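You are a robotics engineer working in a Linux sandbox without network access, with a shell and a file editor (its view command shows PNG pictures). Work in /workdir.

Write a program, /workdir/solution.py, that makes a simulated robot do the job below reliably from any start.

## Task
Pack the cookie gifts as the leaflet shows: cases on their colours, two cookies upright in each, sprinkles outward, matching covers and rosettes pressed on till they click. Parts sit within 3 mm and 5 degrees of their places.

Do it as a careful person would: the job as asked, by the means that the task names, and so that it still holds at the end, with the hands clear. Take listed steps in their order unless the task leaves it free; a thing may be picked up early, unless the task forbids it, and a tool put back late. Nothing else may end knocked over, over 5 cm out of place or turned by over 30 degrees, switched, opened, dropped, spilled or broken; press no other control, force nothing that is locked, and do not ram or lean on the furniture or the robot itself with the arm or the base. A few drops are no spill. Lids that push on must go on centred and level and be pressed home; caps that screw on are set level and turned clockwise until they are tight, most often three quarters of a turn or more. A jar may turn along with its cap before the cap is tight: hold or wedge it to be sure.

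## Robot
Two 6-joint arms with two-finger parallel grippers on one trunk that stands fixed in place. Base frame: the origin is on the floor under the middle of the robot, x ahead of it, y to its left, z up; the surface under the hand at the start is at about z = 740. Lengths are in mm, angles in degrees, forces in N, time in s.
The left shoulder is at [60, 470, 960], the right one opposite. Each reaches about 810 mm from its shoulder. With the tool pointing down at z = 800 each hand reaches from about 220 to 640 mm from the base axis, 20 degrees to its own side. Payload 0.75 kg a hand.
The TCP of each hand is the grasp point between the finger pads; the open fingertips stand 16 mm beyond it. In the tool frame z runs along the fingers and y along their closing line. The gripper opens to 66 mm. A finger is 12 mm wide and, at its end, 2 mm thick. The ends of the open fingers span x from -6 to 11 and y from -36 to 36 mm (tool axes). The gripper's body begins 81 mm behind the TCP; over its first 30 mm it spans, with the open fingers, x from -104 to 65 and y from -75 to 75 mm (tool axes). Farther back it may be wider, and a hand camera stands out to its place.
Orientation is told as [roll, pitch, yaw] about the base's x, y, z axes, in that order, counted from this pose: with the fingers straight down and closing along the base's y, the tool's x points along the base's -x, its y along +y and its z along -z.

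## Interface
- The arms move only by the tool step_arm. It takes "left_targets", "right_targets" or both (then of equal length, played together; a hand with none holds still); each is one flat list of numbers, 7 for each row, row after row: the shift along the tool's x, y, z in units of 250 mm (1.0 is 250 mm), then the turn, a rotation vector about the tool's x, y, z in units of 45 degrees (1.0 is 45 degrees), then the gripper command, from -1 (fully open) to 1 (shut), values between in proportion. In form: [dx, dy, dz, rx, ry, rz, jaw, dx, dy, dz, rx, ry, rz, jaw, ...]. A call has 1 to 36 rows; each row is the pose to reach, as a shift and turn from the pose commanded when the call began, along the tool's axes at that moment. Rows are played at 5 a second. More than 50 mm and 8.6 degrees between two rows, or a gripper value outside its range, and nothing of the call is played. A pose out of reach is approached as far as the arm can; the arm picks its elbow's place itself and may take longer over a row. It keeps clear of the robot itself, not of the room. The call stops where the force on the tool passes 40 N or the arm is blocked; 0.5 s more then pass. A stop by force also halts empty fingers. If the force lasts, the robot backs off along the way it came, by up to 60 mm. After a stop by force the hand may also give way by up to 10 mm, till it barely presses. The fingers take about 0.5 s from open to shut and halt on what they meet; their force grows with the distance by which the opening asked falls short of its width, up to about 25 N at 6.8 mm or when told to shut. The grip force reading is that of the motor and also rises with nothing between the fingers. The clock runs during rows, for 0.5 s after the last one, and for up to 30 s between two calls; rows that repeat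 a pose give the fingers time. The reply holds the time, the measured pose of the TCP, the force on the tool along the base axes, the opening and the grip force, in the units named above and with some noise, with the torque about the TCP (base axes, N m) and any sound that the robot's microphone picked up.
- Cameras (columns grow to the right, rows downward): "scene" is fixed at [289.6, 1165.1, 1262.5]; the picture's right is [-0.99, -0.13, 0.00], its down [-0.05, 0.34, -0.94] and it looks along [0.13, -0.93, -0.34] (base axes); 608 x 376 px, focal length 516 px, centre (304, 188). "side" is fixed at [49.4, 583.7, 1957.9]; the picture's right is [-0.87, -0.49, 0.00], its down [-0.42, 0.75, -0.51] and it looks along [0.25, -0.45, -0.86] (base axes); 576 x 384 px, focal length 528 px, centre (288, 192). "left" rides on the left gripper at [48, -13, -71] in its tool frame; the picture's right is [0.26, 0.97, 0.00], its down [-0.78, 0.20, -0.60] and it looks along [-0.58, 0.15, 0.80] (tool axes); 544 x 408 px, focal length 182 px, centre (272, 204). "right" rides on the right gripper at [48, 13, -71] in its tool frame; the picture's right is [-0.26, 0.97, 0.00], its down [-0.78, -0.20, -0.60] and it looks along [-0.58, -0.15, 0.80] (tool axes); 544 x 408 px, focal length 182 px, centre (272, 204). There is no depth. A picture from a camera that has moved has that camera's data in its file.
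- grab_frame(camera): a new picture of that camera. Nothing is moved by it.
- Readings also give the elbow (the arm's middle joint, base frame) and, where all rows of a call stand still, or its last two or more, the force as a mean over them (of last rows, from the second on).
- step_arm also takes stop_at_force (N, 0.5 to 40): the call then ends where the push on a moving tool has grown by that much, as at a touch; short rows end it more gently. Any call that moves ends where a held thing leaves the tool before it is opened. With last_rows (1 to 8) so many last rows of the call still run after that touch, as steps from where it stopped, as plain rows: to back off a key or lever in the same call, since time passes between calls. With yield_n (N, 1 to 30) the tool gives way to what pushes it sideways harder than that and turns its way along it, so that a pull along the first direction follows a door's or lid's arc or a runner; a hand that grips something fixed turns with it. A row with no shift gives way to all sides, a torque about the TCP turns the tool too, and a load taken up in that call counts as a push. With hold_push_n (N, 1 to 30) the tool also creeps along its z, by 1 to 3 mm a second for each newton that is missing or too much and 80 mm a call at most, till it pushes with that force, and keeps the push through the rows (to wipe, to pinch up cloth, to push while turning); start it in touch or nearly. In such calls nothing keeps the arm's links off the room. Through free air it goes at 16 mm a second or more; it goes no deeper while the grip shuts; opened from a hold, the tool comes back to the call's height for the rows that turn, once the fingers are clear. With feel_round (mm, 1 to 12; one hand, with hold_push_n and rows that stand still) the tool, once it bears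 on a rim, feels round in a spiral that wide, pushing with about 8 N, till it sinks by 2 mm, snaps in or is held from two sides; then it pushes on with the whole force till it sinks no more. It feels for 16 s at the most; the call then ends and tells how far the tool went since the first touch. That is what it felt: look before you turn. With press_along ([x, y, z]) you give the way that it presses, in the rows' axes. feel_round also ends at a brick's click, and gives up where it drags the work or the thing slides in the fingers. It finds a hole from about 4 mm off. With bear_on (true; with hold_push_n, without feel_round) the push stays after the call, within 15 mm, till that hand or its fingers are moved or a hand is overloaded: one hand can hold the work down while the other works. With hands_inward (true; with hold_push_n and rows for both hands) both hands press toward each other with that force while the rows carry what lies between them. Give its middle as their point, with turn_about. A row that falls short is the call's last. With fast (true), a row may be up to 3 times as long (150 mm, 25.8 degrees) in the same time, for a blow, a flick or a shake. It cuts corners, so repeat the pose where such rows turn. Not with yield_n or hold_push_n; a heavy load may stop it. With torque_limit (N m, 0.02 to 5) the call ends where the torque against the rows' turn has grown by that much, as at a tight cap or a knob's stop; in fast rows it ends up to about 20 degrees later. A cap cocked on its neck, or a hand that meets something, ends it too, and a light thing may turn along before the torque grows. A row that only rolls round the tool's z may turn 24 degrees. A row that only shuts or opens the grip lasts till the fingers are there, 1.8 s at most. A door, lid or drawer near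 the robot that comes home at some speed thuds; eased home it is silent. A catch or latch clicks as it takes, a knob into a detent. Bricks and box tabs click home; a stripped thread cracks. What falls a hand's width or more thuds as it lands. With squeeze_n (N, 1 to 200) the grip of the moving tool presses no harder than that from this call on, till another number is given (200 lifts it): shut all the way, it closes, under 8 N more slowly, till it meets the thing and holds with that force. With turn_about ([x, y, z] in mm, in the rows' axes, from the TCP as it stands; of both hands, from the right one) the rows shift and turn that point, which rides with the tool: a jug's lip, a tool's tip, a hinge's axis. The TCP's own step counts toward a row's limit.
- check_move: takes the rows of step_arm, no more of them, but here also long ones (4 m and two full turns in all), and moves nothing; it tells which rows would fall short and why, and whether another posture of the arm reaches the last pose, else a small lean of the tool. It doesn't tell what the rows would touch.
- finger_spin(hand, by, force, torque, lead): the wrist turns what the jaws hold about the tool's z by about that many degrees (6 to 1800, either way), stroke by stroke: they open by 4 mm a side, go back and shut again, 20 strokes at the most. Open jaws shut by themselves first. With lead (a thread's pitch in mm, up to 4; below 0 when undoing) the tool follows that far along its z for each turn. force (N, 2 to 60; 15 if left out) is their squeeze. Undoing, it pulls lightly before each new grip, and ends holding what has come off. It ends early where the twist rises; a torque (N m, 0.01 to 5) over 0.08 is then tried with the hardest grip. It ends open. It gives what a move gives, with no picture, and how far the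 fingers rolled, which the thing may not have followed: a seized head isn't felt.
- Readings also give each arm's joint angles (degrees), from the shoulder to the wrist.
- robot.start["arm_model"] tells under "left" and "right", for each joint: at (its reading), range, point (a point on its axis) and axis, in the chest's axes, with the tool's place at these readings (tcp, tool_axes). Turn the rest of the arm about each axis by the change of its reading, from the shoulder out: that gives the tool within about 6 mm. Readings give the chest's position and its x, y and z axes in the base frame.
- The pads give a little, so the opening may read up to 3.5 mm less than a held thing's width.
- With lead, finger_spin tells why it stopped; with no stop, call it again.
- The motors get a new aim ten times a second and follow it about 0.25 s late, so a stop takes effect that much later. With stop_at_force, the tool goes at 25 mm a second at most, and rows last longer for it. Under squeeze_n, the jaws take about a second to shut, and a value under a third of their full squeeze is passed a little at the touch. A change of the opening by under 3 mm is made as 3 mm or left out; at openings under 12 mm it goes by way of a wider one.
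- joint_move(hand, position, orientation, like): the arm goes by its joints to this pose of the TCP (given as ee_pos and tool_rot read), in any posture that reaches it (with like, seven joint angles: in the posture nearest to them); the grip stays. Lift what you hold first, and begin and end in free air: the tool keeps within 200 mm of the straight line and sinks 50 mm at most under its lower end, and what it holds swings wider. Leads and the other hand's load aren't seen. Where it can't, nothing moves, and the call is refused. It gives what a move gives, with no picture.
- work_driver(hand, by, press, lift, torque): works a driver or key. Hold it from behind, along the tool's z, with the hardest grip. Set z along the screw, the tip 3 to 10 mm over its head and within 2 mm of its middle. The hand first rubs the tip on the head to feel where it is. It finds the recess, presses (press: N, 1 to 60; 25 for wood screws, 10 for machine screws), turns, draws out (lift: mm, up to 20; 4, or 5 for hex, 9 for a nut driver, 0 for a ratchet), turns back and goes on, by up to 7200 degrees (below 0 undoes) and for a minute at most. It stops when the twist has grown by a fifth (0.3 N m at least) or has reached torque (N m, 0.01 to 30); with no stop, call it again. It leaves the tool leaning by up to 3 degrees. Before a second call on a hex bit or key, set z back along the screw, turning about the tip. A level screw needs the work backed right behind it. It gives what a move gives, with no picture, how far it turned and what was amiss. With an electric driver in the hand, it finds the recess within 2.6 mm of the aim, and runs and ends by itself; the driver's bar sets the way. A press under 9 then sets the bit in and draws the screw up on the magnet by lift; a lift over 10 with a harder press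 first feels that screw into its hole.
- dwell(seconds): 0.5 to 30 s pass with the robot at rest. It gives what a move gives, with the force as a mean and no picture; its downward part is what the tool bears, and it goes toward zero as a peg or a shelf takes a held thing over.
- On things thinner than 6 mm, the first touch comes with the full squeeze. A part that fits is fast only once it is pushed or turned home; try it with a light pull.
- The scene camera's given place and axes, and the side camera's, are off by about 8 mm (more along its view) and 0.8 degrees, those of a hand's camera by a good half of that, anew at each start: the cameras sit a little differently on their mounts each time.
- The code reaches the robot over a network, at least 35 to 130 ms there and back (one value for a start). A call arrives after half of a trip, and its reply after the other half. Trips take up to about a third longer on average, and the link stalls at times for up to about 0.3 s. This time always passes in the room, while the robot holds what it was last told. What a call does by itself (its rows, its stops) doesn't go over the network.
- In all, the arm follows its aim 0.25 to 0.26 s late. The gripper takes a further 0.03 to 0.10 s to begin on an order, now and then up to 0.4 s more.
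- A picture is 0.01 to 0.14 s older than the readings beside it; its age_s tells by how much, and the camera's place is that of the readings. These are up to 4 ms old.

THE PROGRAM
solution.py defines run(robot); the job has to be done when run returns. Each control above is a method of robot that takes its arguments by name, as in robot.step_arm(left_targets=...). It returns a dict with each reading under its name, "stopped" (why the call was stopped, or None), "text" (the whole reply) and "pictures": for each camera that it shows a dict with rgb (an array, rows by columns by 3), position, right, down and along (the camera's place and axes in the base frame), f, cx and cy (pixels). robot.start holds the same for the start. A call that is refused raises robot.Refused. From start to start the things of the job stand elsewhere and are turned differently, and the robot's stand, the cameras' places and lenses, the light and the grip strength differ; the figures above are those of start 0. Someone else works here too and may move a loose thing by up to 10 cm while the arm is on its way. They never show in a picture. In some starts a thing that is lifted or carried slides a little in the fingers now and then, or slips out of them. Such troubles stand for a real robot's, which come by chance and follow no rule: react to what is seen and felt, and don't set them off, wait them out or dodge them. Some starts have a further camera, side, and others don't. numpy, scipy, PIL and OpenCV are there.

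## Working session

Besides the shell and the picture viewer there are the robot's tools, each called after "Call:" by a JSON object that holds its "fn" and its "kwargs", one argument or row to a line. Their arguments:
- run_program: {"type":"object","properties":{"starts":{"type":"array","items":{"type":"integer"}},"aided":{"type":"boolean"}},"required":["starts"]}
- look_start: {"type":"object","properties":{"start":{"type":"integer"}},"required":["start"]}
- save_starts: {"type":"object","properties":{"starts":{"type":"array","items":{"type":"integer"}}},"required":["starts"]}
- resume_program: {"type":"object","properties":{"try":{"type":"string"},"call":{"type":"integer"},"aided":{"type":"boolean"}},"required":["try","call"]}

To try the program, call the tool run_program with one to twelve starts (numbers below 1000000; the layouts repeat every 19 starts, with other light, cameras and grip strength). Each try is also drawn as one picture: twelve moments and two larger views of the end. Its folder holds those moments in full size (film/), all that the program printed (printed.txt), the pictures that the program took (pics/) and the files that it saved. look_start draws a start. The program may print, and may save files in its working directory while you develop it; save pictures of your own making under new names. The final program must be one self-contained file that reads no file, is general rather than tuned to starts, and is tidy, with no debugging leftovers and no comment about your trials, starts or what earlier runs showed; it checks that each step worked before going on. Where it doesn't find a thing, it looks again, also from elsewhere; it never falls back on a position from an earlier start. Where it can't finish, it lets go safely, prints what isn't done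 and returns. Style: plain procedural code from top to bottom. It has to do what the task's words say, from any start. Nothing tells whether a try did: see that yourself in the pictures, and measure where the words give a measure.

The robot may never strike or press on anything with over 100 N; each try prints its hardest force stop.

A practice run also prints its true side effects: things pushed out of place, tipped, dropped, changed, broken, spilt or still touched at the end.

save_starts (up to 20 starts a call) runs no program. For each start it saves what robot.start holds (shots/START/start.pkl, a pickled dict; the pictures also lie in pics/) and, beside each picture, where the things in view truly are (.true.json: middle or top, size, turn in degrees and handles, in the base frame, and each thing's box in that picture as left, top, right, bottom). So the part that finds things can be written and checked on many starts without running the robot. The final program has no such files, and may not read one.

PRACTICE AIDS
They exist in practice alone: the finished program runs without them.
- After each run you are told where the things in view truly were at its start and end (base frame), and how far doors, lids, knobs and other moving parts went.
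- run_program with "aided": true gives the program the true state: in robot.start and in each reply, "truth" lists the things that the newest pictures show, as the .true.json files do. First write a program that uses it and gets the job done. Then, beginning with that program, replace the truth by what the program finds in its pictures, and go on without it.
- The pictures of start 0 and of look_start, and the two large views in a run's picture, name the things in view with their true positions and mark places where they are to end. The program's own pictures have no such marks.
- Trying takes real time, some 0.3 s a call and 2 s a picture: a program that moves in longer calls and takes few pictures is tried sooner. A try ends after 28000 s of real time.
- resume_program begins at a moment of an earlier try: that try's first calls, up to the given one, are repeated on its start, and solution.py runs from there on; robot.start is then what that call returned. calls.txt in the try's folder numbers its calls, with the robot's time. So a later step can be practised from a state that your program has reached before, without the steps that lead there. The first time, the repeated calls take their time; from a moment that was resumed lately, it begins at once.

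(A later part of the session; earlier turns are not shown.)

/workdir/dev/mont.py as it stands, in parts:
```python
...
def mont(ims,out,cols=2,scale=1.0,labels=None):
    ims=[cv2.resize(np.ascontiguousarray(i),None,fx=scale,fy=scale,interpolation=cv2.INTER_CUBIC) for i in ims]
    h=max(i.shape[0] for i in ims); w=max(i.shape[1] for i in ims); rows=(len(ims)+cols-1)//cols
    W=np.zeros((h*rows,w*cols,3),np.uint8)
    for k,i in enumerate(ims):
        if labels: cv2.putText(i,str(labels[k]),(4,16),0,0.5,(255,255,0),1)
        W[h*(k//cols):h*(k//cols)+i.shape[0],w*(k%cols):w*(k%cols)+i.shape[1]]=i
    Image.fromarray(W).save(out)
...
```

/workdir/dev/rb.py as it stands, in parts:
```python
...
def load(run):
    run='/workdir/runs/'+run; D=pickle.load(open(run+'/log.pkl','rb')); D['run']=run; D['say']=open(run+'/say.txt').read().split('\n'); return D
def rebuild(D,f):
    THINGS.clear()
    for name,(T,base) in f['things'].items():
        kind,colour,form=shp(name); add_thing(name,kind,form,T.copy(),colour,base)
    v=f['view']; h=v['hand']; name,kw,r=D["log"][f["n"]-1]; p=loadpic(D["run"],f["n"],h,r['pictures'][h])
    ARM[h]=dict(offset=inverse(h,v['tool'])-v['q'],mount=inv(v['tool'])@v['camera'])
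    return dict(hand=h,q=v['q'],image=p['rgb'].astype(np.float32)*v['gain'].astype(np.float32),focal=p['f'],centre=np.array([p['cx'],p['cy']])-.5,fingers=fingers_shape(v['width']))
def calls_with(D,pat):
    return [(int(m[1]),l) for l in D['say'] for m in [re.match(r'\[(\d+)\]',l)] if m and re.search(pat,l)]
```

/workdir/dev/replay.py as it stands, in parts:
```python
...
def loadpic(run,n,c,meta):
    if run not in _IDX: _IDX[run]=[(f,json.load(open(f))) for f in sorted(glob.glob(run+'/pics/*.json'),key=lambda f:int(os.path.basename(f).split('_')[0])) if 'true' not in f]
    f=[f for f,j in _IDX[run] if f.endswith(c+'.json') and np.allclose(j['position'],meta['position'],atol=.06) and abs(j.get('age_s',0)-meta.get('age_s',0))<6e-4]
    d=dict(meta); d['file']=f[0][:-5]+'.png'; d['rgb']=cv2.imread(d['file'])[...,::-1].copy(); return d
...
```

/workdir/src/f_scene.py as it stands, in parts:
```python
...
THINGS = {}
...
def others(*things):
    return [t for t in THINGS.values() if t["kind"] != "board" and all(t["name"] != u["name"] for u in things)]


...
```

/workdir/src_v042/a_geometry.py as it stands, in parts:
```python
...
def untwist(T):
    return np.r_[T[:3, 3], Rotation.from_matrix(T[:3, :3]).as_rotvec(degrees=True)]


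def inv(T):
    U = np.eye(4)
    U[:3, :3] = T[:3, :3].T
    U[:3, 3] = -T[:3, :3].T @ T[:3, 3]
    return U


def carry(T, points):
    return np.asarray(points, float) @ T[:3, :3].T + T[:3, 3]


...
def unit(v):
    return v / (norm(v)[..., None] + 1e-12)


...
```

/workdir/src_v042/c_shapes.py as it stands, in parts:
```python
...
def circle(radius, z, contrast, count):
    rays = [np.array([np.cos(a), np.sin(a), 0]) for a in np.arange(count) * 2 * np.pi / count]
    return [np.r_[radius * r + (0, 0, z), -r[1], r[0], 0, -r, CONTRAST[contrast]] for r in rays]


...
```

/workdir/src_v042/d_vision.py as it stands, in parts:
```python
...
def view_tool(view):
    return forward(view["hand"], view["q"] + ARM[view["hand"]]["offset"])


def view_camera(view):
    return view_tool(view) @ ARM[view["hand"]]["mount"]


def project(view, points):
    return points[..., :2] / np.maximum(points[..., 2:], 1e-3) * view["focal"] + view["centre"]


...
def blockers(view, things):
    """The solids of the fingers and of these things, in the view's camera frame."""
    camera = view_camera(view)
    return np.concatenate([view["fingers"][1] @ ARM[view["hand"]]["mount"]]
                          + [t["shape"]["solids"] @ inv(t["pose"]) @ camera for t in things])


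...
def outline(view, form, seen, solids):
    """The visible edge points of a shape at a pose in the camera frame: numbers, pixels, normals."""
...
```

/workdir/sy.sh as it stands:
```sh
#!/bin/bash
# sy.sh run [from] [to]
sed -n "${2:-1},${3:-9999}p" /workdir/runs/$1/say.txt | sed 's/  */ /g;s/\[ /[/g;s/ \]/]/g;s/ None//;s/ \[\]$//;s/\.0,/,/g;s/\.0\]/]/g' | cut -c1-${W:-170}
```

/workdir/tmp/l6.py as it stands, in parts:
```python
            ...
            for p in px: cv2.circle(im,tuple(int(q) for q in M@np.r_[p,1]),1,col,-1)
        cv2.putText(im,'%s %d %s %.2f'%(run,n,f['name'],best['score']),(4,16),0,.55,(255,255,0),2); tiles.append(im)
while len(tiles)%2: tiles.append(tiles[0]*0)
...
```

```bash
cd /workdir; W=140 ./sy.sh 042_start109 | awk '/===== 3/{p=1} p' | head -150 | grep -vE 'lookouts|PLACED|spare' | cut -c1-125
```

```text
[167] ===== 3 cookie pink
[170] fit rack 2 [0.6 0.3 -1.2 0. 0. -0.1] share 0.76 col 0.89 n 438 
[170] sprinkles 1 0.43
[170] DELIVER cookie 6 left lean 0 cost 1
[174] fit rack 2 [-0.5 -0.5 1.9 0. 0. 0.4] share 0.68 col 0.97 n 507 
[176] fit rack 2 [-0.3 0. -0.5 0. 0. -0.8] share 0.70 col 0.96 n 403 
[179] closed 7.9 6.5
[181] held [-0.8 -0. 0. -0. -0.4 -0.] share 1.00 col 0.50 n 12 w 7.9
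[184] held [0.1 -0. 0. -0. -0.4 -0.] share 1.00 col 0.50 n 12 w 7.9
[184] fit pink case [1.7 1.2 0.3 0. -0. -0.2] share 0.95 col 0.86 n 215 
[191] held [0.5 0. 0. -0. -0.4 -0.] share 1.00 col 0.50 n 18 w 7.9
[191] fit pink case [-0.2 0.2 0.1 0. 0. -0.] share 0.97 col 0.81 n 156 
[191] OFF [0. -0. 24.5 0.1 -0.5 -0.2] [-0.1 0.1 24.4 0.1 -0.5 -0.2]
[193] held [0.3 0. 0. -0. -0.4 0.] share 1.00 col 0.50 n 12 w 7.9
[193] fit pink case [-0.1 0.2 0.1 0. 0. -0.] share 0.94 col 0.77 n 127 
[193] OFF [-0.1 -0.5 0.6 0.2 -0.9 -0.2] [-0.1 -0.3 0.5 0.2 -0.9 -0.2]
[196] fit pink case [0.3 -0.2 -0.1 0. -0. 0.5] share 0.70 col 0.89 n 401 
[196] ===== 4 cookie teal
[200] fit rack 1 [1.3 -0.5 0.3 0. 0. 0.2] share 0.72 col 0.96 n 436 
[200] sprinkles 1 0.43
[200] DELIVER cookie 3 right lean 0 cost 0
[204] fit rack 1 [0. 0.2 -0.2 0. 0. -0.2] share 0.73 col 0.97 n 499 
[206] fit rack 1 [-0.9 0.2 -0.3 0. 0. 0.1] share 0.71 col 0.98 n 415 
[209] closed 7.9 6.6
[211] held [0.6 0. 0. 0. -0. -0.] share 0.83 col 0.50 n 12 w 7.9
[214] held [-0.8 0. -0. 0. -0.5 -0.] share 1.00 col 0.50 n 12 w 7.9
[214] fit teal case [0.4 0.5 -0.1 0. 0. -0.3] share 0.98 col 0.84 n 221 
[222] held [-0.2 -0. 0. 0. 0.3 0.] share 0.83 col 0.50 n 12 w 7.9
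[222] fit teal case [-0.1 -0.3 0.1 -0. -0. 0.] share 0.92 col 0.87 n 142 
[222] OFF [0.4 0.1 25.3 0.1 0. -0.1] [0.5 0.5 25.2 0.1 0. -0.1]
[228] held [-0.2 -0. 0. 0. 0.4 0.] share 0.92 col 0.50 n 12 w 7.9
[228] fit teal case [-0. 0. 0.1 -0. 0. 0.] share 0.93 col 0.84 n 141 
[228] OFF [-0.3 0.2 24.9 0.2 0.4 -0.3] [-0.3 0.2 24.8 0.2 0.4 -0.3]
[230] TROUBLE stopped in row 9 (right hand): the held thing left the tool; the commanded pose is now the measured one crash
[230] DROPPED cookie 3 [330.99 -92.41 760.62]
[241] fit stand [-0.3 -0.4 -0.1 -0. 0. -0.2] share 0.83 col 0.80 n 2078 
[241] in slot teal case 0 [0.6 0.1 -1.2 1.2 0.1 -0.2] share 0.47 col 0.44 n 457
[241] in slot teal case -11 [0.8 1.1 0.4 2.1 -0. -0.7] share 0.57 col 0.47 n 560
[241] in slot teal case 11 [0.5 0.6 -0.4 1.5 0.9 2.1] share 0.46 col 0.34 n 368
[241] in slot teal case 0 [-0.8 -0.2 0.5 -0.8 0.3 0.4] share 0.36 col 0.47 n 474
[241] in slot teal case -11 [-0.4 0.1 0.7 -1.9 -0.9 3.4] share 0.40 col 0.38 n 353
[241] in slot teal case 11 [0.4 0.5 -0.7 -0.8 1.1 0.7] share 0.52 col 0.44 n 407
[241] fallen flat 0.83 any 1.10 tilt 78 [327. -93. 782.]
[241] fit cookie 3 [-6. 0.2 -0.5 1.4 12. -2.9] share 0.55 col 0.55 n 537 
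[244] fit cookie 3 [-3.9 4.1 1.5 0. 0. 7.4] share 0.42 col 0.58 n 90 BAD
[244] fit cookie 3 [10.8 -3.8 0. 0. 0. -8.5] share 0.53 col 0.40 n 129 BAD
[253] fit stand [-0. -0. 0.1 0. 0. 0.] share 0.82 col 0.81 n 2097 
[253] in slot teal case 0 [0.9 -0. -0.7 1.2 -0.4 -1.1] share 0.45 col 0.44 n 468
[253] in slot teal case -11 [0.6 1. 0.4 1.8 0.3 -0.6] share 0.51 col 0.41 n 574
[253] in slot teal case 11 [0.8 0.2 -0.4 0.1 0.3 0.7] share 0.44 col 0.40 n 378
[253] in slot teal case 0 [-0.1 0.3 0.8 -0.6 -0.6 1.] share 0.36 col 0.48 n 456
[253] in slot teal case -11 [-0.6 0.1 0.8 -1.9 -1. 3.6] share 0.39 col 0.39 n 348
[253] in slot teal case 11 [0.3 0.3 -0.9 -1.1 1.4 1.1] share 0.50 col 0.41 n 422
[253] fallen flat 0.87 any 1.00 tilt 85 [270. 12. 763.]
[253] fit cookie 3 [-1.8 -107.6 -54.6 22.6 160.9 -0.2] share 0.48 col 0.52 n 498 BAD
[281] fit cookie 3 [4.6 -615.8 -58.2 111.2 7.8 139.] share 0.30 col 0.57 n 289 BAD
[290] fit cookie 3 [10.9 -655.9 -70. -111.1 -3.2 -138.] share 0.25 col 0.57 n 669 BAD
[318] fit cookie 3 [4.1 -540.7 -61.6 -93.5 22.5 -110.9] share 0.28 col 0.64 n 375 BAD
[327] fit cookie 3 [3.6 -573.7 -61.5 15.6 78.3 26.7] share 0.29 col 0.55 n 592 BAD
[327] TROUBLE the cookie 3 is not to be found crash
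[330] fit rack 1 [0.2 0.1 0.4 0. 0. -0.1] share 0.80 col 0.96 n 366 
[330] sprinkles 1 0.39
[330] DELIVER cookie 2 right lean 0 cost 0
[334] fit rack 1 [0.1 0.2 -0.3 0. 0. -0.1] share 0.73 col 0.98 n 427 
[336] fit rack 1 [0.1 -0.2 0.2 0. 0. 0.1] share 0.72 col 0.97 n 378 
[339] closed 7.9 6.6
[341] held [0.7 0. 0. 0. 0. -0.] share 0.83 col 0.50 n 12 w 7.9
[344] held [0.1 0. -0. 0. -0.1 -0.] share 0.92 col 0.50 n 12 w 7.9
[344] fit teal case [0.2 0.1 0.1 0. -0. -0.4] share 0.93 col 0.75 n 221 
[348] held [0.2 0. -0. 0. -0.2 -0.] share 1.00 col 0.50 n 12 w 7.9
[348] fit teal case [-0.1 -0.3 0.1 0. 0. 0.] share 0.87 col 0.83 n 135 
[348] OFF [0.5 0.3 24.7 0. -0. -0.] [0.6 0.6 24.6 0. -0. -0.]
[352] held [0.1 0. -0. 0. -0.2 -0.] share 1.00 col 0.50 n 12 w 7.9
[352] fit teal case [-0.2 -0.1 0.1 0. 0. 0.] share 0.89 col 0.83 n 134 
[352] OFF [-0.3 0.1 24.9 0.1 -0.1 0.1] [-0.1 0.2 24.8 0.1 -0.1 0.1]
[354] TROUBLE stopped in row 9 (right hand): the held thing left the tool; the commanded pose is now the measured one crash
[354] DROPPED cookie 2 [328.99 -93.35 760.91]
[365] fit stand [0. 0.1 -0.5 -0. 0. -0.1] share 0.79 col 0.80 n 2004 
[365] in slot teal case 0 [1.2 -0.4 -1.3 -0.2 -0.7 -0.] share 0.50 col 0.42 n 460
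[365] in slot teal case -11 [0.8 0.8 -1.3 1.6 0.3 -0.9] share 0.60 col 0.44 n 564
[365] in slot teal case 11 [0.3 0.2 -0.4 0.9 1.2 2.5] share 0.53 col 0.38 n 368
[365] in slot teal case 0 [-0.8 -0.2 1.1 -1.7 0.3 0.8] share 0.37 col 0.49 n 474
[365] in slot teal case -11 [-0.4 -0.1 1.2 -3.1 -0.6 3.6] share 0.40 col 0.38 n 361
[365] in slot teal case 11 [0.5 1.4 0.4 2.5 0.2 1.1] share 0.48 col 0.43 n 403
[365] fallen flat 0.82 any 1.04 tilt 85 [269. 14. 764.]
[365] fit cookie 2 [-24.2 -108.2 -54.2 57.4 164.9 -0.8] share 0.53 col 0.51 n 441 BAD
[393] fit cookie 2 [-46.5 -618.1 -68.8 -27.7 86.4 -30.6] share 0.31 col 0.57 n 320 BAD
[402] fit cookie 2 [-43.5 -617.5 -75.9 127.4 5.4 122.] share 0.22 col 0.58 n 746 BAD
[430] fit cookie 2 [-48.7 -564.1 -70.3 -103.4 42.7 -107.9] share 0.35 col 0.63 n 321 BAD
[439] fit cookie 2 [-45.3 -604.4 -71.8 46. 88.3 44.6] share 0.33 col 0.57 n 656 BAD
[439] TROUBLE the cookie 2 is not to be found crash
[442] fit rack 1 [-0.6 -0.1 -0.3 0. 0. -0.2] share 0.79 col 0.96 n 268 
[442] sprinkles 1 0.42
[442] DELIVER cookie 1 right lean 0 cost 0
[446] fit rack 1 [-0.4 0.4 -0.4 0. 0. 0.3] share 0.75 col 0.98 n 375 
[448] fit rack 1 [0.4 -0.1 0.5 0. 0. -0.1] share 0.73 col 0.97 n 350 
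[451] closed 7.9 7.0
[453] held [0.7 0. 0. 0. 0.1 -0.] share 0.92 col 0.50 n 12 w 7.9
[456] held [0.1 0. 0. 0. -0. -0.] share 0.92 col 0.50 n 12 w 7.9
[456] fit teal case [0.4 0.2 0. -0. 0. 0.] share 0.88 col 0.71 n 221 
[463] held [0.1 0. -0. 0. -0.1 -0.] share 0.92 col 0.50 n 12 w 7.9
[463] fit teal case [-0.1 -0.4 0.1 -0. 0. 0.] share 0.70 col 0.72 n 135 
[463] OFF [-0.7 0.8 25.8 0.3 -0. -0.1] [-0.5 1.2 25.8 0.3 -0. -0.1]
[466] held [0. 0. -0. 0. -0.1 -0.] share 0.92 col 0.50 n 12 w 7.9
[466] fit teal case [-0.1 -0.1 0.1 -0. -0. 0.] share 0.79 col 0.72 n 136 
[466] OFF [-0. -0.5 25.7 -0.2 -0.1 0.2] [0.1 -0.4 25.6 -0.2 -0.1 0.2]
[467] TROUBLE the cookie 1 is no longer in the fingers 
[467] DROPPED cookie 1 [331.91 -88.13 769.94]
[478] fit stand [-0.2 0.5 -1.2 0. 0. 0.1] share 0.79 col 0.79 n 2131 
[478] in slot teal case 0 [0.5 1.4 0.4 0.6 1.8 0.9] share 0.45 col 0.68 n 433
[478] in slot teal case -11 [0.8 0.6 -0.6 0.4 -0.5 0.1] share 0.54 col 0.22 n 568
[478] in slot teal case 11 [-1. 0.2 -0.7 -1.6 0.1 -0.9] share 0.48 col 0.67 n 414
[478] in slot teal case 0 [-0.6 0.3 1.5 -0.6 0.6 0.4] share 0.40 col 0.46 n 471
[478] in slot teal case -11 [-0.4 -0.1 0.9 -2.7 -1.1 2.9] share 0.37 col 0.39 n 357
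[478] in slot teal case 11 [-0.3 -0. 0.2 -0.9 -0.8 -0.8] share 0.46 col 0.26 n 431
[481] fit cookie 1 [3.6 -7.3 0.9 -0. 0. -0.6] share 0.60 col 0.85 n 126 
[481] sprinkles 1 0.45
[481] DELIVER cookie 1 right lean 0 cost 0
[485] fit cookie 1 [-2.1 1.4 0.3 0. 0. -6.6] share 0.40 col 0.52 n 243 BAD
[485] fit cookie 1 [14.2 9.9 0. -0. 0. 0.4] share 0.55 col 0.36 n 223 BAD
[494] fit stand [-0.1 -0.1 0.2 0. -0. -0.1] share 0.76 col 0.76 n 2237 
[494] in slot teal case 0 [-0.3 0.7 -1.9 1.4 -0.7 -1.2] share 0.43 col 0.81 n 423
[494] in slot teal case -11 [0.6 1.4 -0.4 2.6 0.8 -0.9] share 0.59 col 0.21 n 582
[494] in slot teal case 11 [0.1 1. 1.3 -0.5 -0.7 0.3] share 0.46 col 0.60 n 415
[494] in slot teal case 0 [0.8 0.1 -0.3 0.9 0.8 0.5] share 0.35 col 0.45 n 475
[494] in slot teal case -11 [-0.7 0.1 0.3 -0.7 -0.4 2.7] share 0.32 col 0.38 n 367
[494] in slot teal case 11 [-0.4 0.9 1.7 0.3 -0.6 -0.4] share 0.48 col 0.36 n 441
[499] fit cookie 1 [7.4 -1.7 2. 0. 0. 0.2] share 0.49 col 0.88 n 203 
[502] closed 7.9 6.5
[504] held [-4.8 0. -0. -0. 0.1 -0.] share 0.67 col 0.50 n 18 w 7.9
[507] held [-0. 0. -0. 0. -0. -0.] share 0.72 col 0.50 n 18 w 7.9
[507] fit teal case [0.1 0.2 1. 0. 0. 0.2] share 0.85 col 0.72 n 222 
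[512] held [0.4 -0. -0. 0. -0.4 -0.] share 0.83 col 0.50 n 12 w 7.9
[512] fit teal case [-0.3 -0.2 0.1 0. 0. -0.] share 0.84 col 0.73 n 147 
[512] OFF [0.6 -0.2 24.1 -0.1 -0.5 -0.3] [0.9 -0. 24. -0.1 -0.5 -0.3]
[518] held [-0.1 -0. -0. 0. -0. -0.] share 0.75 col 0.50 n 12 w 7.9
[518] fit teal case [-0. 0. 0.1 0. 0. -0.] share 0.88 col 0.74 n 154 
[518] OFF [-1.9 -0.2 25.1 -0.3 0.4 -0.5] [-1.9 -0.2 25. -0.3 0.4 -0.5]
[525] held [0.1 0. 0. 0. 0.1 -0.] share 0.75 col 0.50 n 12 w 7.9
[525] fit teal case [-0.1 -0.2 0.1 0. 0. -0.] share 0.88 col 0.69 n 146 
```

```bash
cd /workdir; cat > tmp/b9.py <<'EOF'
exec(open('/workdir/dev/rb.py').read())
D=load('042_start109')
for n in list(range(190,195))+list(range(226,232))+list(range(351,356))+list(range(465,469)):
    name,kw,r=D['log'][n-1]; h='left' if n<200 else 'right'
    if name!='grab_frame': print(n,name,len(kw.get(h+'_targets',[]))//7,r['time'],r[h+'_ee_pos'],r[h+'_ft_force'],r[h+'_width'],r[h+'_grip_force'],r.get('heard'))
ims=[];labs=[]
for n in (214,228,234,237,240,352,466):
    name,kw,r=D['log'][n-1]
    while name!='grab_frame': n+=1; name,kw,r=D['log'][n-1]
    h=kw['camera']; p=loadpic(D['run'],n,h,r['pictures'][h]); ims.append(p['rgb'][20:260,130:420]); labs.append(str(n))
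mont(ims,'/workdir/tmp/a.png',4,1.6,labs)
EOF
python tmp/b9.py; W=140 ./sy.sh 042_start109 | awk '/===== 3/{exit} {print}' | grep -E 'teal|fit stand|mount' | cut -c1-120
```

```text
190 step_arm 2 326.4 [327.1, 97.0, 838.4] [0.0, -0.9, -1.7] 7.9 7.1 None
192 step_arm 9 329.0 [327.7, 96.9, 814.7] [0.5, -0.5, 5.7] 7.9 7.2 None
194 step_arm 1 330.0 [327.4, 97.1, 813.4] [0.8, 0.1, 3.8] 13.9 0.0 None
226 step_arm 2 373.0 [331.2, -79.6, 839.5] [-1.7, -2.1, 0.0] 7.9 6.5 None
227 step_arm 2 374.1 [330.7, -80.2, 839.7] [-0.5, -1.3, -1.8] 7.9 6.3 None
229 step_arm 9 376.8 [331.0, -80.1, 813.0] [1.2, 0.9, 2.7] 6.6 10.7 crash
230 joint_move 0 378.1 [331.1, -80.5, 812.9] [2.1, 1.1, -0.4] 7.3 22.6 None
231 step_arm 1 379.2 [331.1, -80.1, 812.9] [0.9, 1.2, -0.3] 19.1 0.0 None
351 step_arm 2 614.6 [330.2, -81.9, 838.9] [-0.5, -0.6, -0.3] 7.9 6.5 None
353 step_arm 9 617.5 [329.6, -82.4, 811.9] [-0.2, -0.2, 0.0] 7.3 0.1 crash
354 joint_move 0 618.3 [329.1, -83.4, 812.1] [-0.7, -1.1, -0.4] 7.3 0.0 None
355 step_arm 1 619.4 [329.9, -82.4, 812.0] [2.2, 3.4, -0.6] 19.1 0.1 None
465 step_arm 2 824.0 [330.6, -81.6, 840.2] [3.5, 4.6, -0.4] 7.9 6.5 None
467 step_arm 10 826.8 [331.3, -79.2, 822.0] [0.1, -0.3, 15.2] 7.3 22.1 None
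468 step_arm 1 828.7 [331.4, -78.9, 822.4] [0.2, -0.9, -0.5] 19.5 0.0 None
[30] mount 199 [1. 1.2 -10.4 0.4 0.2 0.2]
[30] mount 205 [-2.4 5.9 -8.3 0. -0.3 0.4]
[30] fit stand [480.6 64.1 749.3 0. 0. -89.9] share 0.85 col 1.00 n 2362 
[30] fit teal case [321.6 271.9 749. 0. 0. 56.2] share 0.82 col 0.72 n 805 
[30] fit teal cover [368.6 -223.2 747.9 0. 0. -24.8] share 0.73 col 0.98 n 394 
[78] fit stand [0.3 0.5 -0.6 0. 0. 0.2] share 0.91 col 0.99 n 426 
[80] fit stand [-0.3 -0.3 0.4 0. 0. 0.1] share 0.86 col 0.98 n 329 
[89] fit stand [-0.8 -0. -0.3 -0. 0. -0.] share 0.87 col 0.99 n 338 
[103] fit stand [0.2 -0.6 0.5 0. 0. -0.2] share 0.84 col 0.98 n 276 
[108] fit stand [0.2 0.2 -0.1 0. 0. 0.1] share 0.74 col 0.76 n 298 
[110] fit stand [0.1 0.1 0.2 0. 0. 0.1] share 0.68 col 0.65 n 296 
[113] ===== 1 case teal
[113] DELIVER teal case left lean 20 cost 23
[117] fit teal case [-0. -0.1 -0.6 0. 0. 0.] share 0.87 col 0.83 n 198 
[119] fit teal case [-0.4 -0.4 0.1 0. 0. 0.] share 0.94 col 0.84 n 198 
[127] fit stand [-0.6 0.6 0.2 0. 0. 0.4] share 0.88 col 0.88 n 403 
[134] fit stand [0.1 0.2 -0.1 -0. 0. -0.1] share 0.71 col 0.75 n 384 
[137] fit stand [-0. 0. -0. -0. -0. -0.] share 0.69 col 0.74 n 379 
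[139] fit stand [-0.2 0.2 0.1 -0. -0. -0.1] share 0.68 col 0.75 n 315 
[142] PLACED teal case [-0.3 -0.2 -0.6 -1.1 -0.7 0.1] share 0.89 col 0.82 n 198
[142] fit teal case [-0.5 0.3 -0.7 0. 0. 0.1] share 0.88 col 0.83 n 198 
[156] fit stand [-0.2 -0.3 -0.2 0. -0. 0.1] share 0.81 col 0.92 n 317 
[162] fit stand [-0.2 0.5 0.2 0. -0. 0.] share 0.82 col 0.82 n 373 
[164] fit stand [-0.1 0.1 0.1 0. 0. -0.] share 0.86 col 0.82 n 374 
```

View /workdir/tmp/a.png

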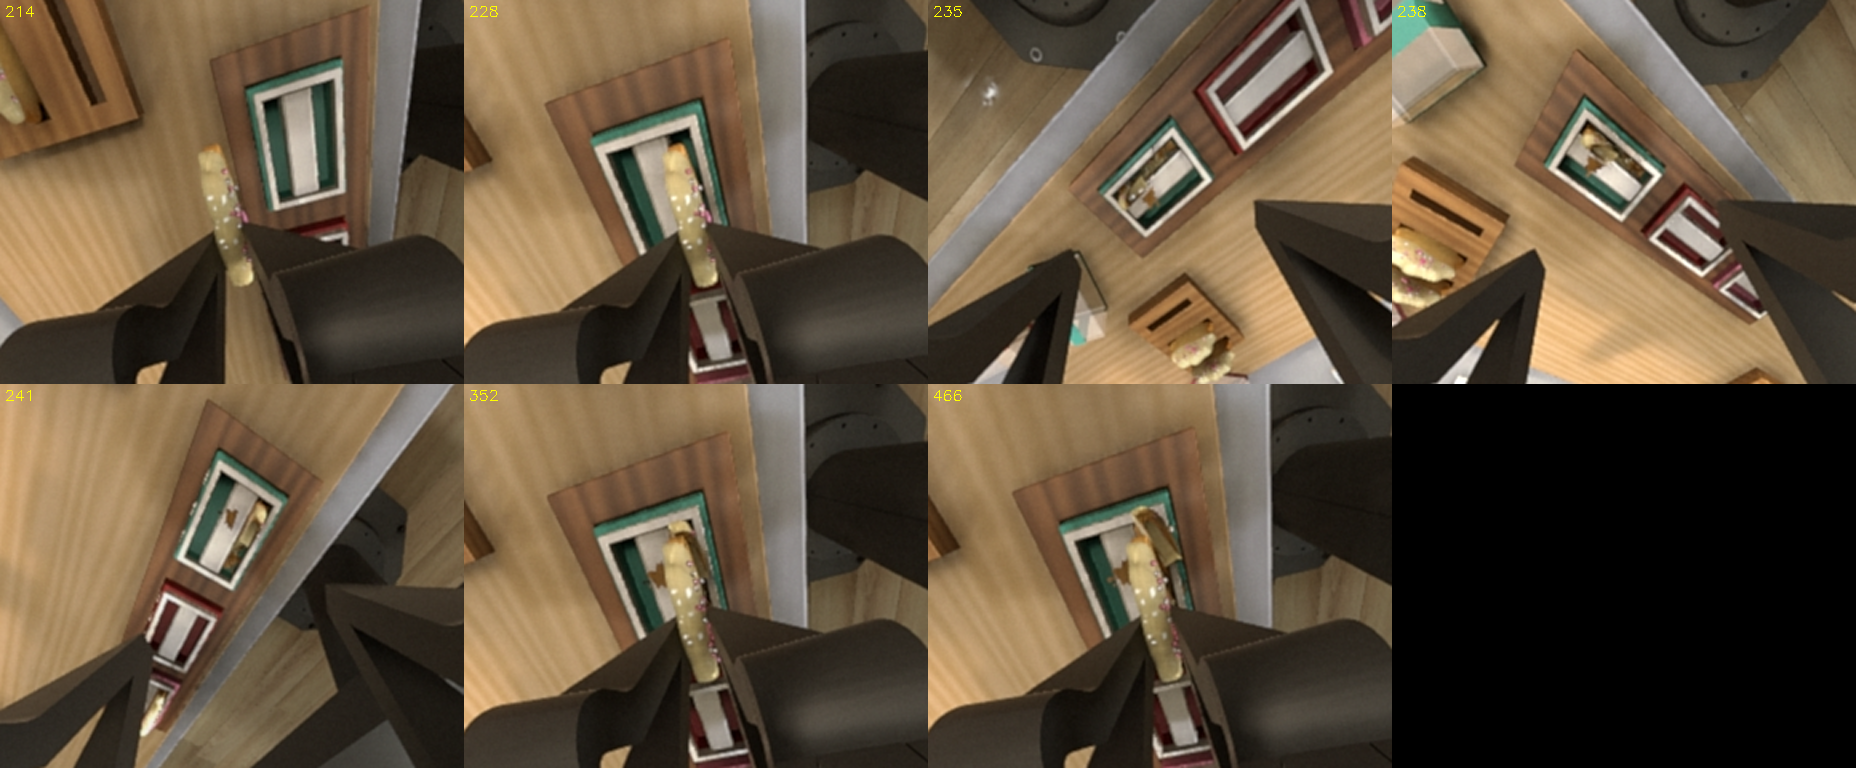

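```bash
cd /workdir; cat > tmp/b10.py <<'EOF'
import pickle,glob,numpy as np
D=pickle.load(open('runs/042_start109/log.pkl','rb'))
for n in (229,467): print(D['log'][n-1][2]['text'][:330].replace('\n',' | '),'\n')
tot=0; rows=[]
for p in sorted(glob.glob('runs/0[234]*/log.pkl')):
    L=pickle.load(open(p,'rb'))['log']; last={}
    for n,(name,kw,r) in enumerate(L,1):
        for h in ('left','right'):
            if h+'_targets' not in kw or 'refused' in r: continue
            jaw=(1-kw[h+'_targets'][-1])*33; w,g=r[h+'_width'],r[h+'_grip_force']
            if abs(jaw-6.9)<.01:
                if h in last:
                    dz=r[h+'_ee_pos'][2]-last[h][2]
                    if dz<-15 and len(kw[h+'_targets'])//7 in (8,9,10) and r[h+'_ee_pos'][2]<828: tot+=1; rows.append((dz,r[h+'_ft_force'][2],g-last[h][1],p[5:-8],n))
                    if abs(g-last[h][1])>2.5: print(p[5:-8],n,h,len(kw[h+'_targets'])//7,'w',last[h][0],w,'g',last[h][1],g,'dz %.1f'%dz,'z',r[h+'_ee_pos'][2],r[h+'_ft_force'],r.get('heard'),(r['stopped'] or '')[:20])
                last[h]=(w,g,r[h+'_ee_pos'][2])
            else: last.pop(h,None)
print(tot); A=np.array([x[:3] for x in rows]); print(np.percentile(A,[0,5,25,50,75,95,100],axis=0).round(1))
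EOF
python tmp/b10.py
```

```text
time: 376.8 | left_ee_pos: [255.3, 490.1, 1000.8] | left_tool_rot: [-0.6, 0.8, 4.4] | left_ft_force: [1.6, 0.0, -1.6] | left_moment: [-0.01, -0.04, 0.02] | left_width: 13.9 | left_grip_force: 0.1 | left_joint angles: [-6.5, -29.7, 0.0, 129.2, 0.6, 81.3, -2.2] | left_elbow: [-36.2, 458.8, 1249.8] | right_ee_pos: [331.0, -80.1, 813.0] | right_tool_ro 

time: 826.8 | left_ee_pos: [253.9, 470.8, 914.0] | left_tool_rot: [-3.3, 0.4, 84.7] | left_ft_force: [-0.8, -0.1, 0.8] | left_moment: [0.0, 0.03, 0.0] | left_width: 65.3 | left_grip_force: 0.1 | left_joint angles: [-1.1, -26.8, 0.0, 144.8, 1.0, 58.8, 83.0] | left_elbow: [-22.0, 468.1, 1254.9] | right_ee_pos: [331.3, -79.2, 822.0] | right_tool_rot:  

022_start24 176 left 6 w 7.9 5.9 g 5.1 0.0 dz 30.4 z 840.9 [-1.7, 1.8, -0.9] None stopped in row 6 (le
026_start3 238 right 23 w 3.1 6.7 g 8.8 0.1 dz 50.0 z 859.9 [0.2, 0.5, 3.1] None 
027_start2 291 left 6 w 8.1 5.9 g 6.2 0.0 dz 30.1 z 837.8 [5.9, -4.5, 0.8] None stopped in row 5 (leTraceback (most recent call last):
  File "/workdir/tmp/b10.py", line 10, in <module>
    jaw=(1-kw[h+'_targets'][-1])*33; w,g=r[h+'_width'],r[h+'_grip_force']
                                         ~^^^^^^^^^^^^
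KeyError: 'right_width'
```

```bash
cd /workdir; sed -i "s/or 'refused' in r: continue/or h+'_width' not in r: continue/; s/\[:330\]/[330:900]/" tmp/b10.py; python tmp/b10.py
```

```text
t: [-1.9, -0.4, 92.5] | right_ft_force: [1.2, 0.9, 2.7] | right_moment: [-0.14, 0.1, 0.01] | right_width: 6.6 | right_grip_force: 10.7 | right_joint angles: [55.7, 34.1, 0.0, 88.7, -1.5, 55.8, -35.9] | right_elbow: [182.1, -289.9, 1175.3] | right joints allow a turn about the tool's z of: [210.0, -140.0] | chest position: [0.0, -0.1, 960.3] | chest axes: [[1.0, 0.0, 0.0], [0.0, 1.0, 0.0], [0.0, 0.0, 1.0]] | heard: crash | stopped in row 9 (right hand): the held thing left the tool; the commanded pose is now the measured one 

[-2.7, -0.8, 92.2] | right_ft_force: [0.1, -0.3, 15.2] | right_moment: [-0.31, 0.22, -0.05] | right_width: 7.3 | right_grip_force: 22.1 | right_joint angles: [55.9, 32.9, 0.0, 88.9, -2.1, 56.0, -35.1] | right_elbow: [179.0, -294.1, 1180.0] | right joints allow a turn about the tool's z of: [210.0, -140.0] | chest position: [-0.2, -0.1, 960.3] | chest axes: [[1.0, 0.0, 0.0002], [0.0, 1.0, 0.0], [-0.0002, 0.0, 1.0]] 

022_start24 176 left 6 w 7.9 5.9 g 5.1 0.0 dz 30.4 z 840.9 [-1.7, 1.8, -0.9] None stopped in row 6 (le
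026_start3 238 right 23 w 3.1 6.7 g 8.8 0.1 dz 50.0 z 859.9 [0.2, 0.5, 3.1] None 
027_start2 291 left 6 w 8.1 5.9 g 6.2 0.0 dz 30.1 z 837.8 [5.9, -4.5, 0.8] None stopped in row 5 (le
035_start61 216 left 6 w 8.0 8.0 g 5.4 0.1 dz 27.4 z 836.9 [-2.5, 0.5, -0.4] None stopped in row 5 (le
042_start109 229 right 9 w 7.9 6.6 g 6.3 10.7 dz -26.7 z 813.0 [1.2, 0.9, 2.7] crash stopped in row 9 (ri
042_start109 353 right 9 w 7.9 7.3 g 6.5 0.1 dz -27.0 z 811.9 [-0.2, -0.2, 0.0] crash stopped in row 9 (ri
042_start109 467 right 10 w 7.9 7.3 g 6.5 22.1 dz -18.2 z 822.0 [0.1, -0.3, 15.2] None 
329
[[-28.8   0.   -6.4]
 [-26.5   2.   -0.7]
 [-25.4   3.1  -0.3]
 [-24.7   5.5   0. ]
 [-23.7   6.4   0.3]
 [-21.    7.9   0.7]
 [-17.3  15.2  15.6]]
```

```bash
cd /workdir; W=140 ./sy.sh 042_start109 | awk -F'[][]' '$2>525 && $2<600' | grep -E 'OFF|PLACED|DELIVER|TROUBLE|=====' | cut -c1-120; cat > tmp/l7.py <<'EOF'
exec(open('/workdir/dev/rb.py').read())
tiles=[]
for a in sys.argv[1:]:
    run,ns=a.split(':'); D=load(run)
    for n in map(int,ns.split(',')):
        f=[f for f in D['fits'] if f['n']==n][-1]; v=rebuild(D,f); t=THINGS[f['name']]; t['pose']=f['pose']; held=[g for g in D['fits'] if g['n']==n and g['held']][0]; ck=THINGS[held['name']]
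        eye=inv(view_camera(v)); c=project(v,carry(eye@ck['pose'],(0,0,27))); S=6; h=66
        M=np.array([[S,0,-S*(c[0]-h)],[0,S,-S*(c[1]-h)]]); im=cv2.warpAffine(np.clip(v['image']*1.2,0,255).astype(np.uint8),M,(2*h*S,2*h*S),flags=cv2.INTER_CUBIC)
        for u,col in ((t,(0,0,255)),(ck,(255,0,0))):
            ids,px,_=outline(v,u['shape'],eye@u['pose'],blockers(v,others(u)))
            for p in px: cv2.circle(im,tuple(int(q) for q in M@np.r_[p,1]),2,col,-1)
        print(n,'camera in cookie frame',(inv(ck['pose'])@view_camera(v))[:3,3],'held',untwist(inv(view_tool(v))@ck['pose']))
        cv2.putText(im,'%s %d %s'%(run,n,f['name']),(4,16),0,.55,(255,255,0),2); tiles.append(im)
while len(tiles)%2: tiles.append(tiles[0]*0)
cv2.imwrite('tmp/a.png',np.vstack([np.hstack(tiles[i:i+2]) for i in range(0,len(tiles),2)])[:,:,::-1])
EOF
python tmp/l7.py 042_start109:228,214,191,193
```

```text
[531] OFF [0.4 0.1 24.6 -0.1 -0.3 0.1] [0.5 0.2 24.6 -0.1 -0.3 0.1]
[533] OFF [0.6 -0.8 0. -0.2 -0.5 0.1] [0.7 -0.8 -0. -0.2 -0.5 0.1]
[536] PLACED cookie 1 [0.8 0.3 -0.1 1.6 0.6 -0.] share 0.52 col 0.86 n 201
[536] ===== 5 cookie red
[540] DELIVER cookie 5 left lean 0 cost 1
[559] OFF [-0.1 0.4 24.3 0.2 -0.5 0.1] [0. 0.4 24.2 0.2 -0.5 0.1]
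[561] OFF [-0.1 0.4 -0.3 0.1 -0.9 0.] [0. 0.5 -0.4 0.1 -0.9 0.]
[564] PLACED cookie 5 [-0.5 0.3 1.5 -1.9 -0.8 1.3] share 0.73 col 0.94 n 203
[564] ===== 6 cookie pink
[567] DELIVER cookie 4 left lean 0 cost 3
[589] OFF [-0.4 -0.2 23.2 0.3 0.1 -0.1] [-0.5 -0.4 23.2 0.3 0.1 -0.]
[591] OFF [0.5 -0.2 -2.2 0.2 0.1 -0.1] [0.2 -0.2 -2.3 0.2 0.1 -0.1]
[594] PLACED cookie 4 [0.8 0.8 -0.1 2.4 0.5 0.2] share 0.77 col 0.93 n 252
[594] ===== 7 cookie teal
[594] TROUBLE there is no cookie for the teal gift 
[596] TROUBLE there is no cookie for the teal gift 
[596] TROUBLE there is no cookie for the teal gift 
[596] TROUBLE there is no cookie for the teal gift 
[596] TROUBLE there is no cookie for the teal gift 
[596] TROUBLE there is no cookie for the teal gift 
[596] TROUBLE there is no cookie for the teal gift 
[596] ===== 8 cookie red
[596] TROUBLE there is no cookie for the red gift 
[596] TROUBLE there is no cookie for the red gift 
[596] TROUBLE there is no cookie for the red gift 
[596] TROUBLE there is no cookie for the red gift 
[596] TROUBLE there is no cookie for the red gift 
[596] TROUBLE there is no cookie for the red gift 
[596] TROUBLE there is no cookie for the red gift 
[596] ===== 9 cover pink
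[596] DELIVER pink cover right lean 24 cost 25
228 camera in cookie frame [-45.54  10.06 134.96] held [   4.79   -0.     55.3    -0.   -179.52    0.  ]
214 camera in cookie frame [-44.31  10.06 135.49] held [  4.41   0.    55.3   -0.   179.79  -0.  ]
191 camera in cookie frame [ 53.59  12.36 132.51] held [  3.47  -0.    54.11 179.99   0.    -2.12]
193 camera in cookie frame [ 54.18  12.36 132.16] held [  3.74  -0.    54.11 179.98  -0.    -2.7 ]
```

View /workdir/tmp/a.png

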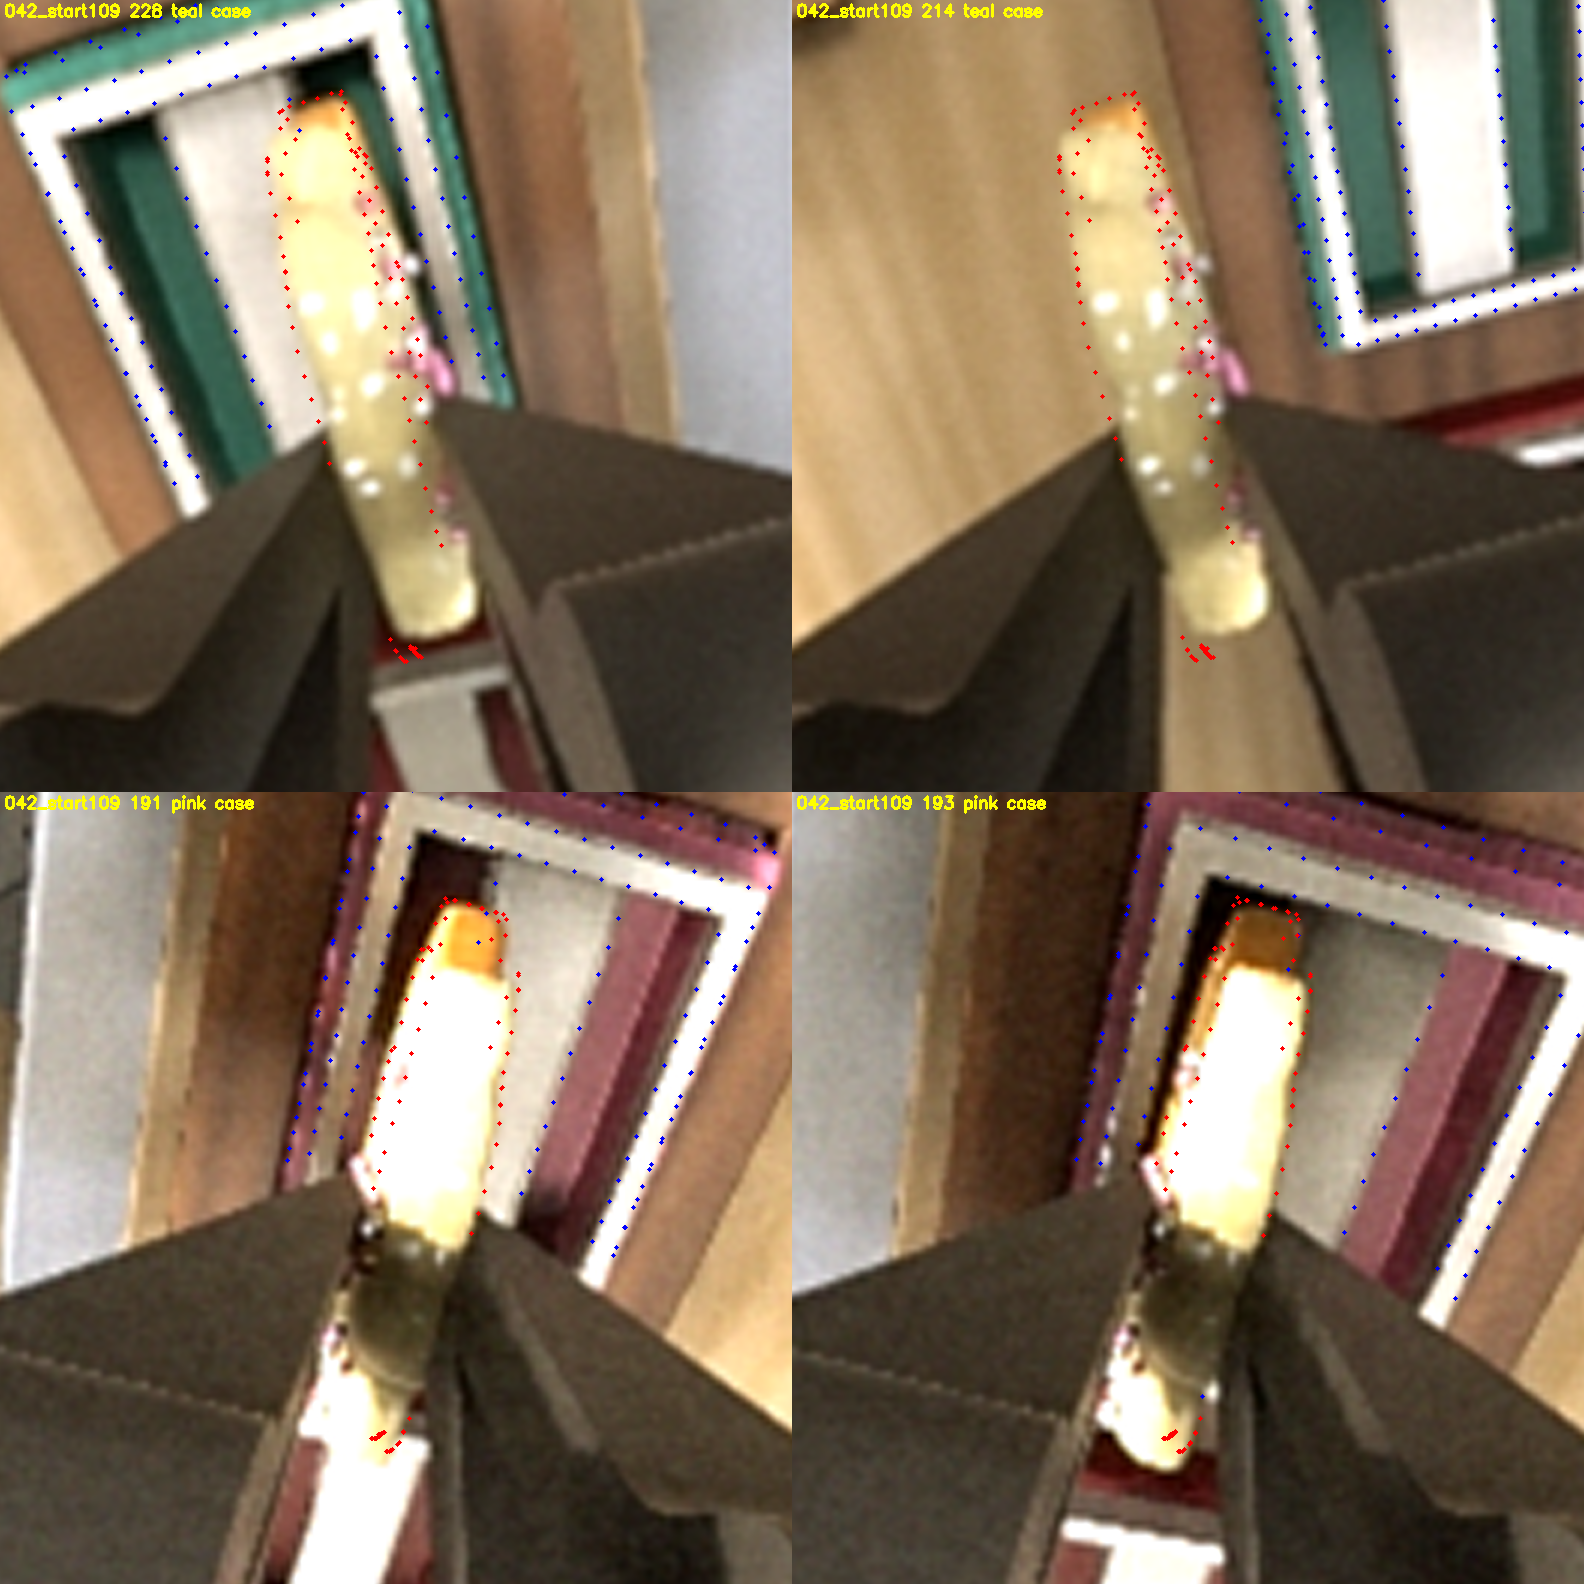

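```bash
cd /workdir; cat > tmp/sk1.py <<'EOF'
exec(open('/workdir/dev/rb.py').read())
tiles=[]
for run in sys.argv[1:]:
    D=load(run); done=set()
    for n,l in calls_with(D,r'lookouts'):
        fs=[f for f in D['fits'] if f['n']>n and f['held']]
        if not fs or fs[0]['kind']!='cookie': continue
        f=fs[0]; h=f['view']['hand']; side=np.sign((inv(f['pose'])@f['view']['camera'])[0,3])
        if (h,side) in done: continue
        done.add((h,side)); v=rebuild(D,f); ck=THINGS[f['name']]; ck['pose']=f['pose']
        eye=inv(view_camera(v)); a,b=project(v,carry(eye@ck['pose'],[(26*side,0,36),(-26*side,0,36)])); d=unit(b-a); S=3.2; c=(a+b)/2
        R=S*np.array([[d[1],-d[0]],[d[0],d[1]]]); M=np.c_[R,(60,180)-R@c]; im=cv2.warpAffine(np.clip(v['image'],0,255).astype(np.uint8),M,(120,360),flags=cv2.INTER_CUBIC)
        ids,px,_=outline(v,ck['shape'],eye@ck['pose'],blockers(v,[]))
        for p in px: cv2.circle(im,tuple(int(round(q)) for q in M@np.r_[p,1]),1,(255,0,0),-1)
        cv2.putText(im,'%s %s%+d'%(run.split('start')[1],h[0],side),(4,16),0,.55,(0,0,255),2); tiles.append((h,side,im))
tiles=[t[2] for t in sorted(tiles,key=lambda t:t[:2])]
while len(tiles)%15: tiles.append(tiles[0]*0)
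cv2.imwrite('tmp/a.png',np.vstack([np.hstack(tiles[i:i+15]) for i in range(0,len(tiles),15)])[:,:,::-1])
EOF
python tmp/sk1.py $(ls runs | grep -E '^(035|042)_')
```

```text
(no output)
```

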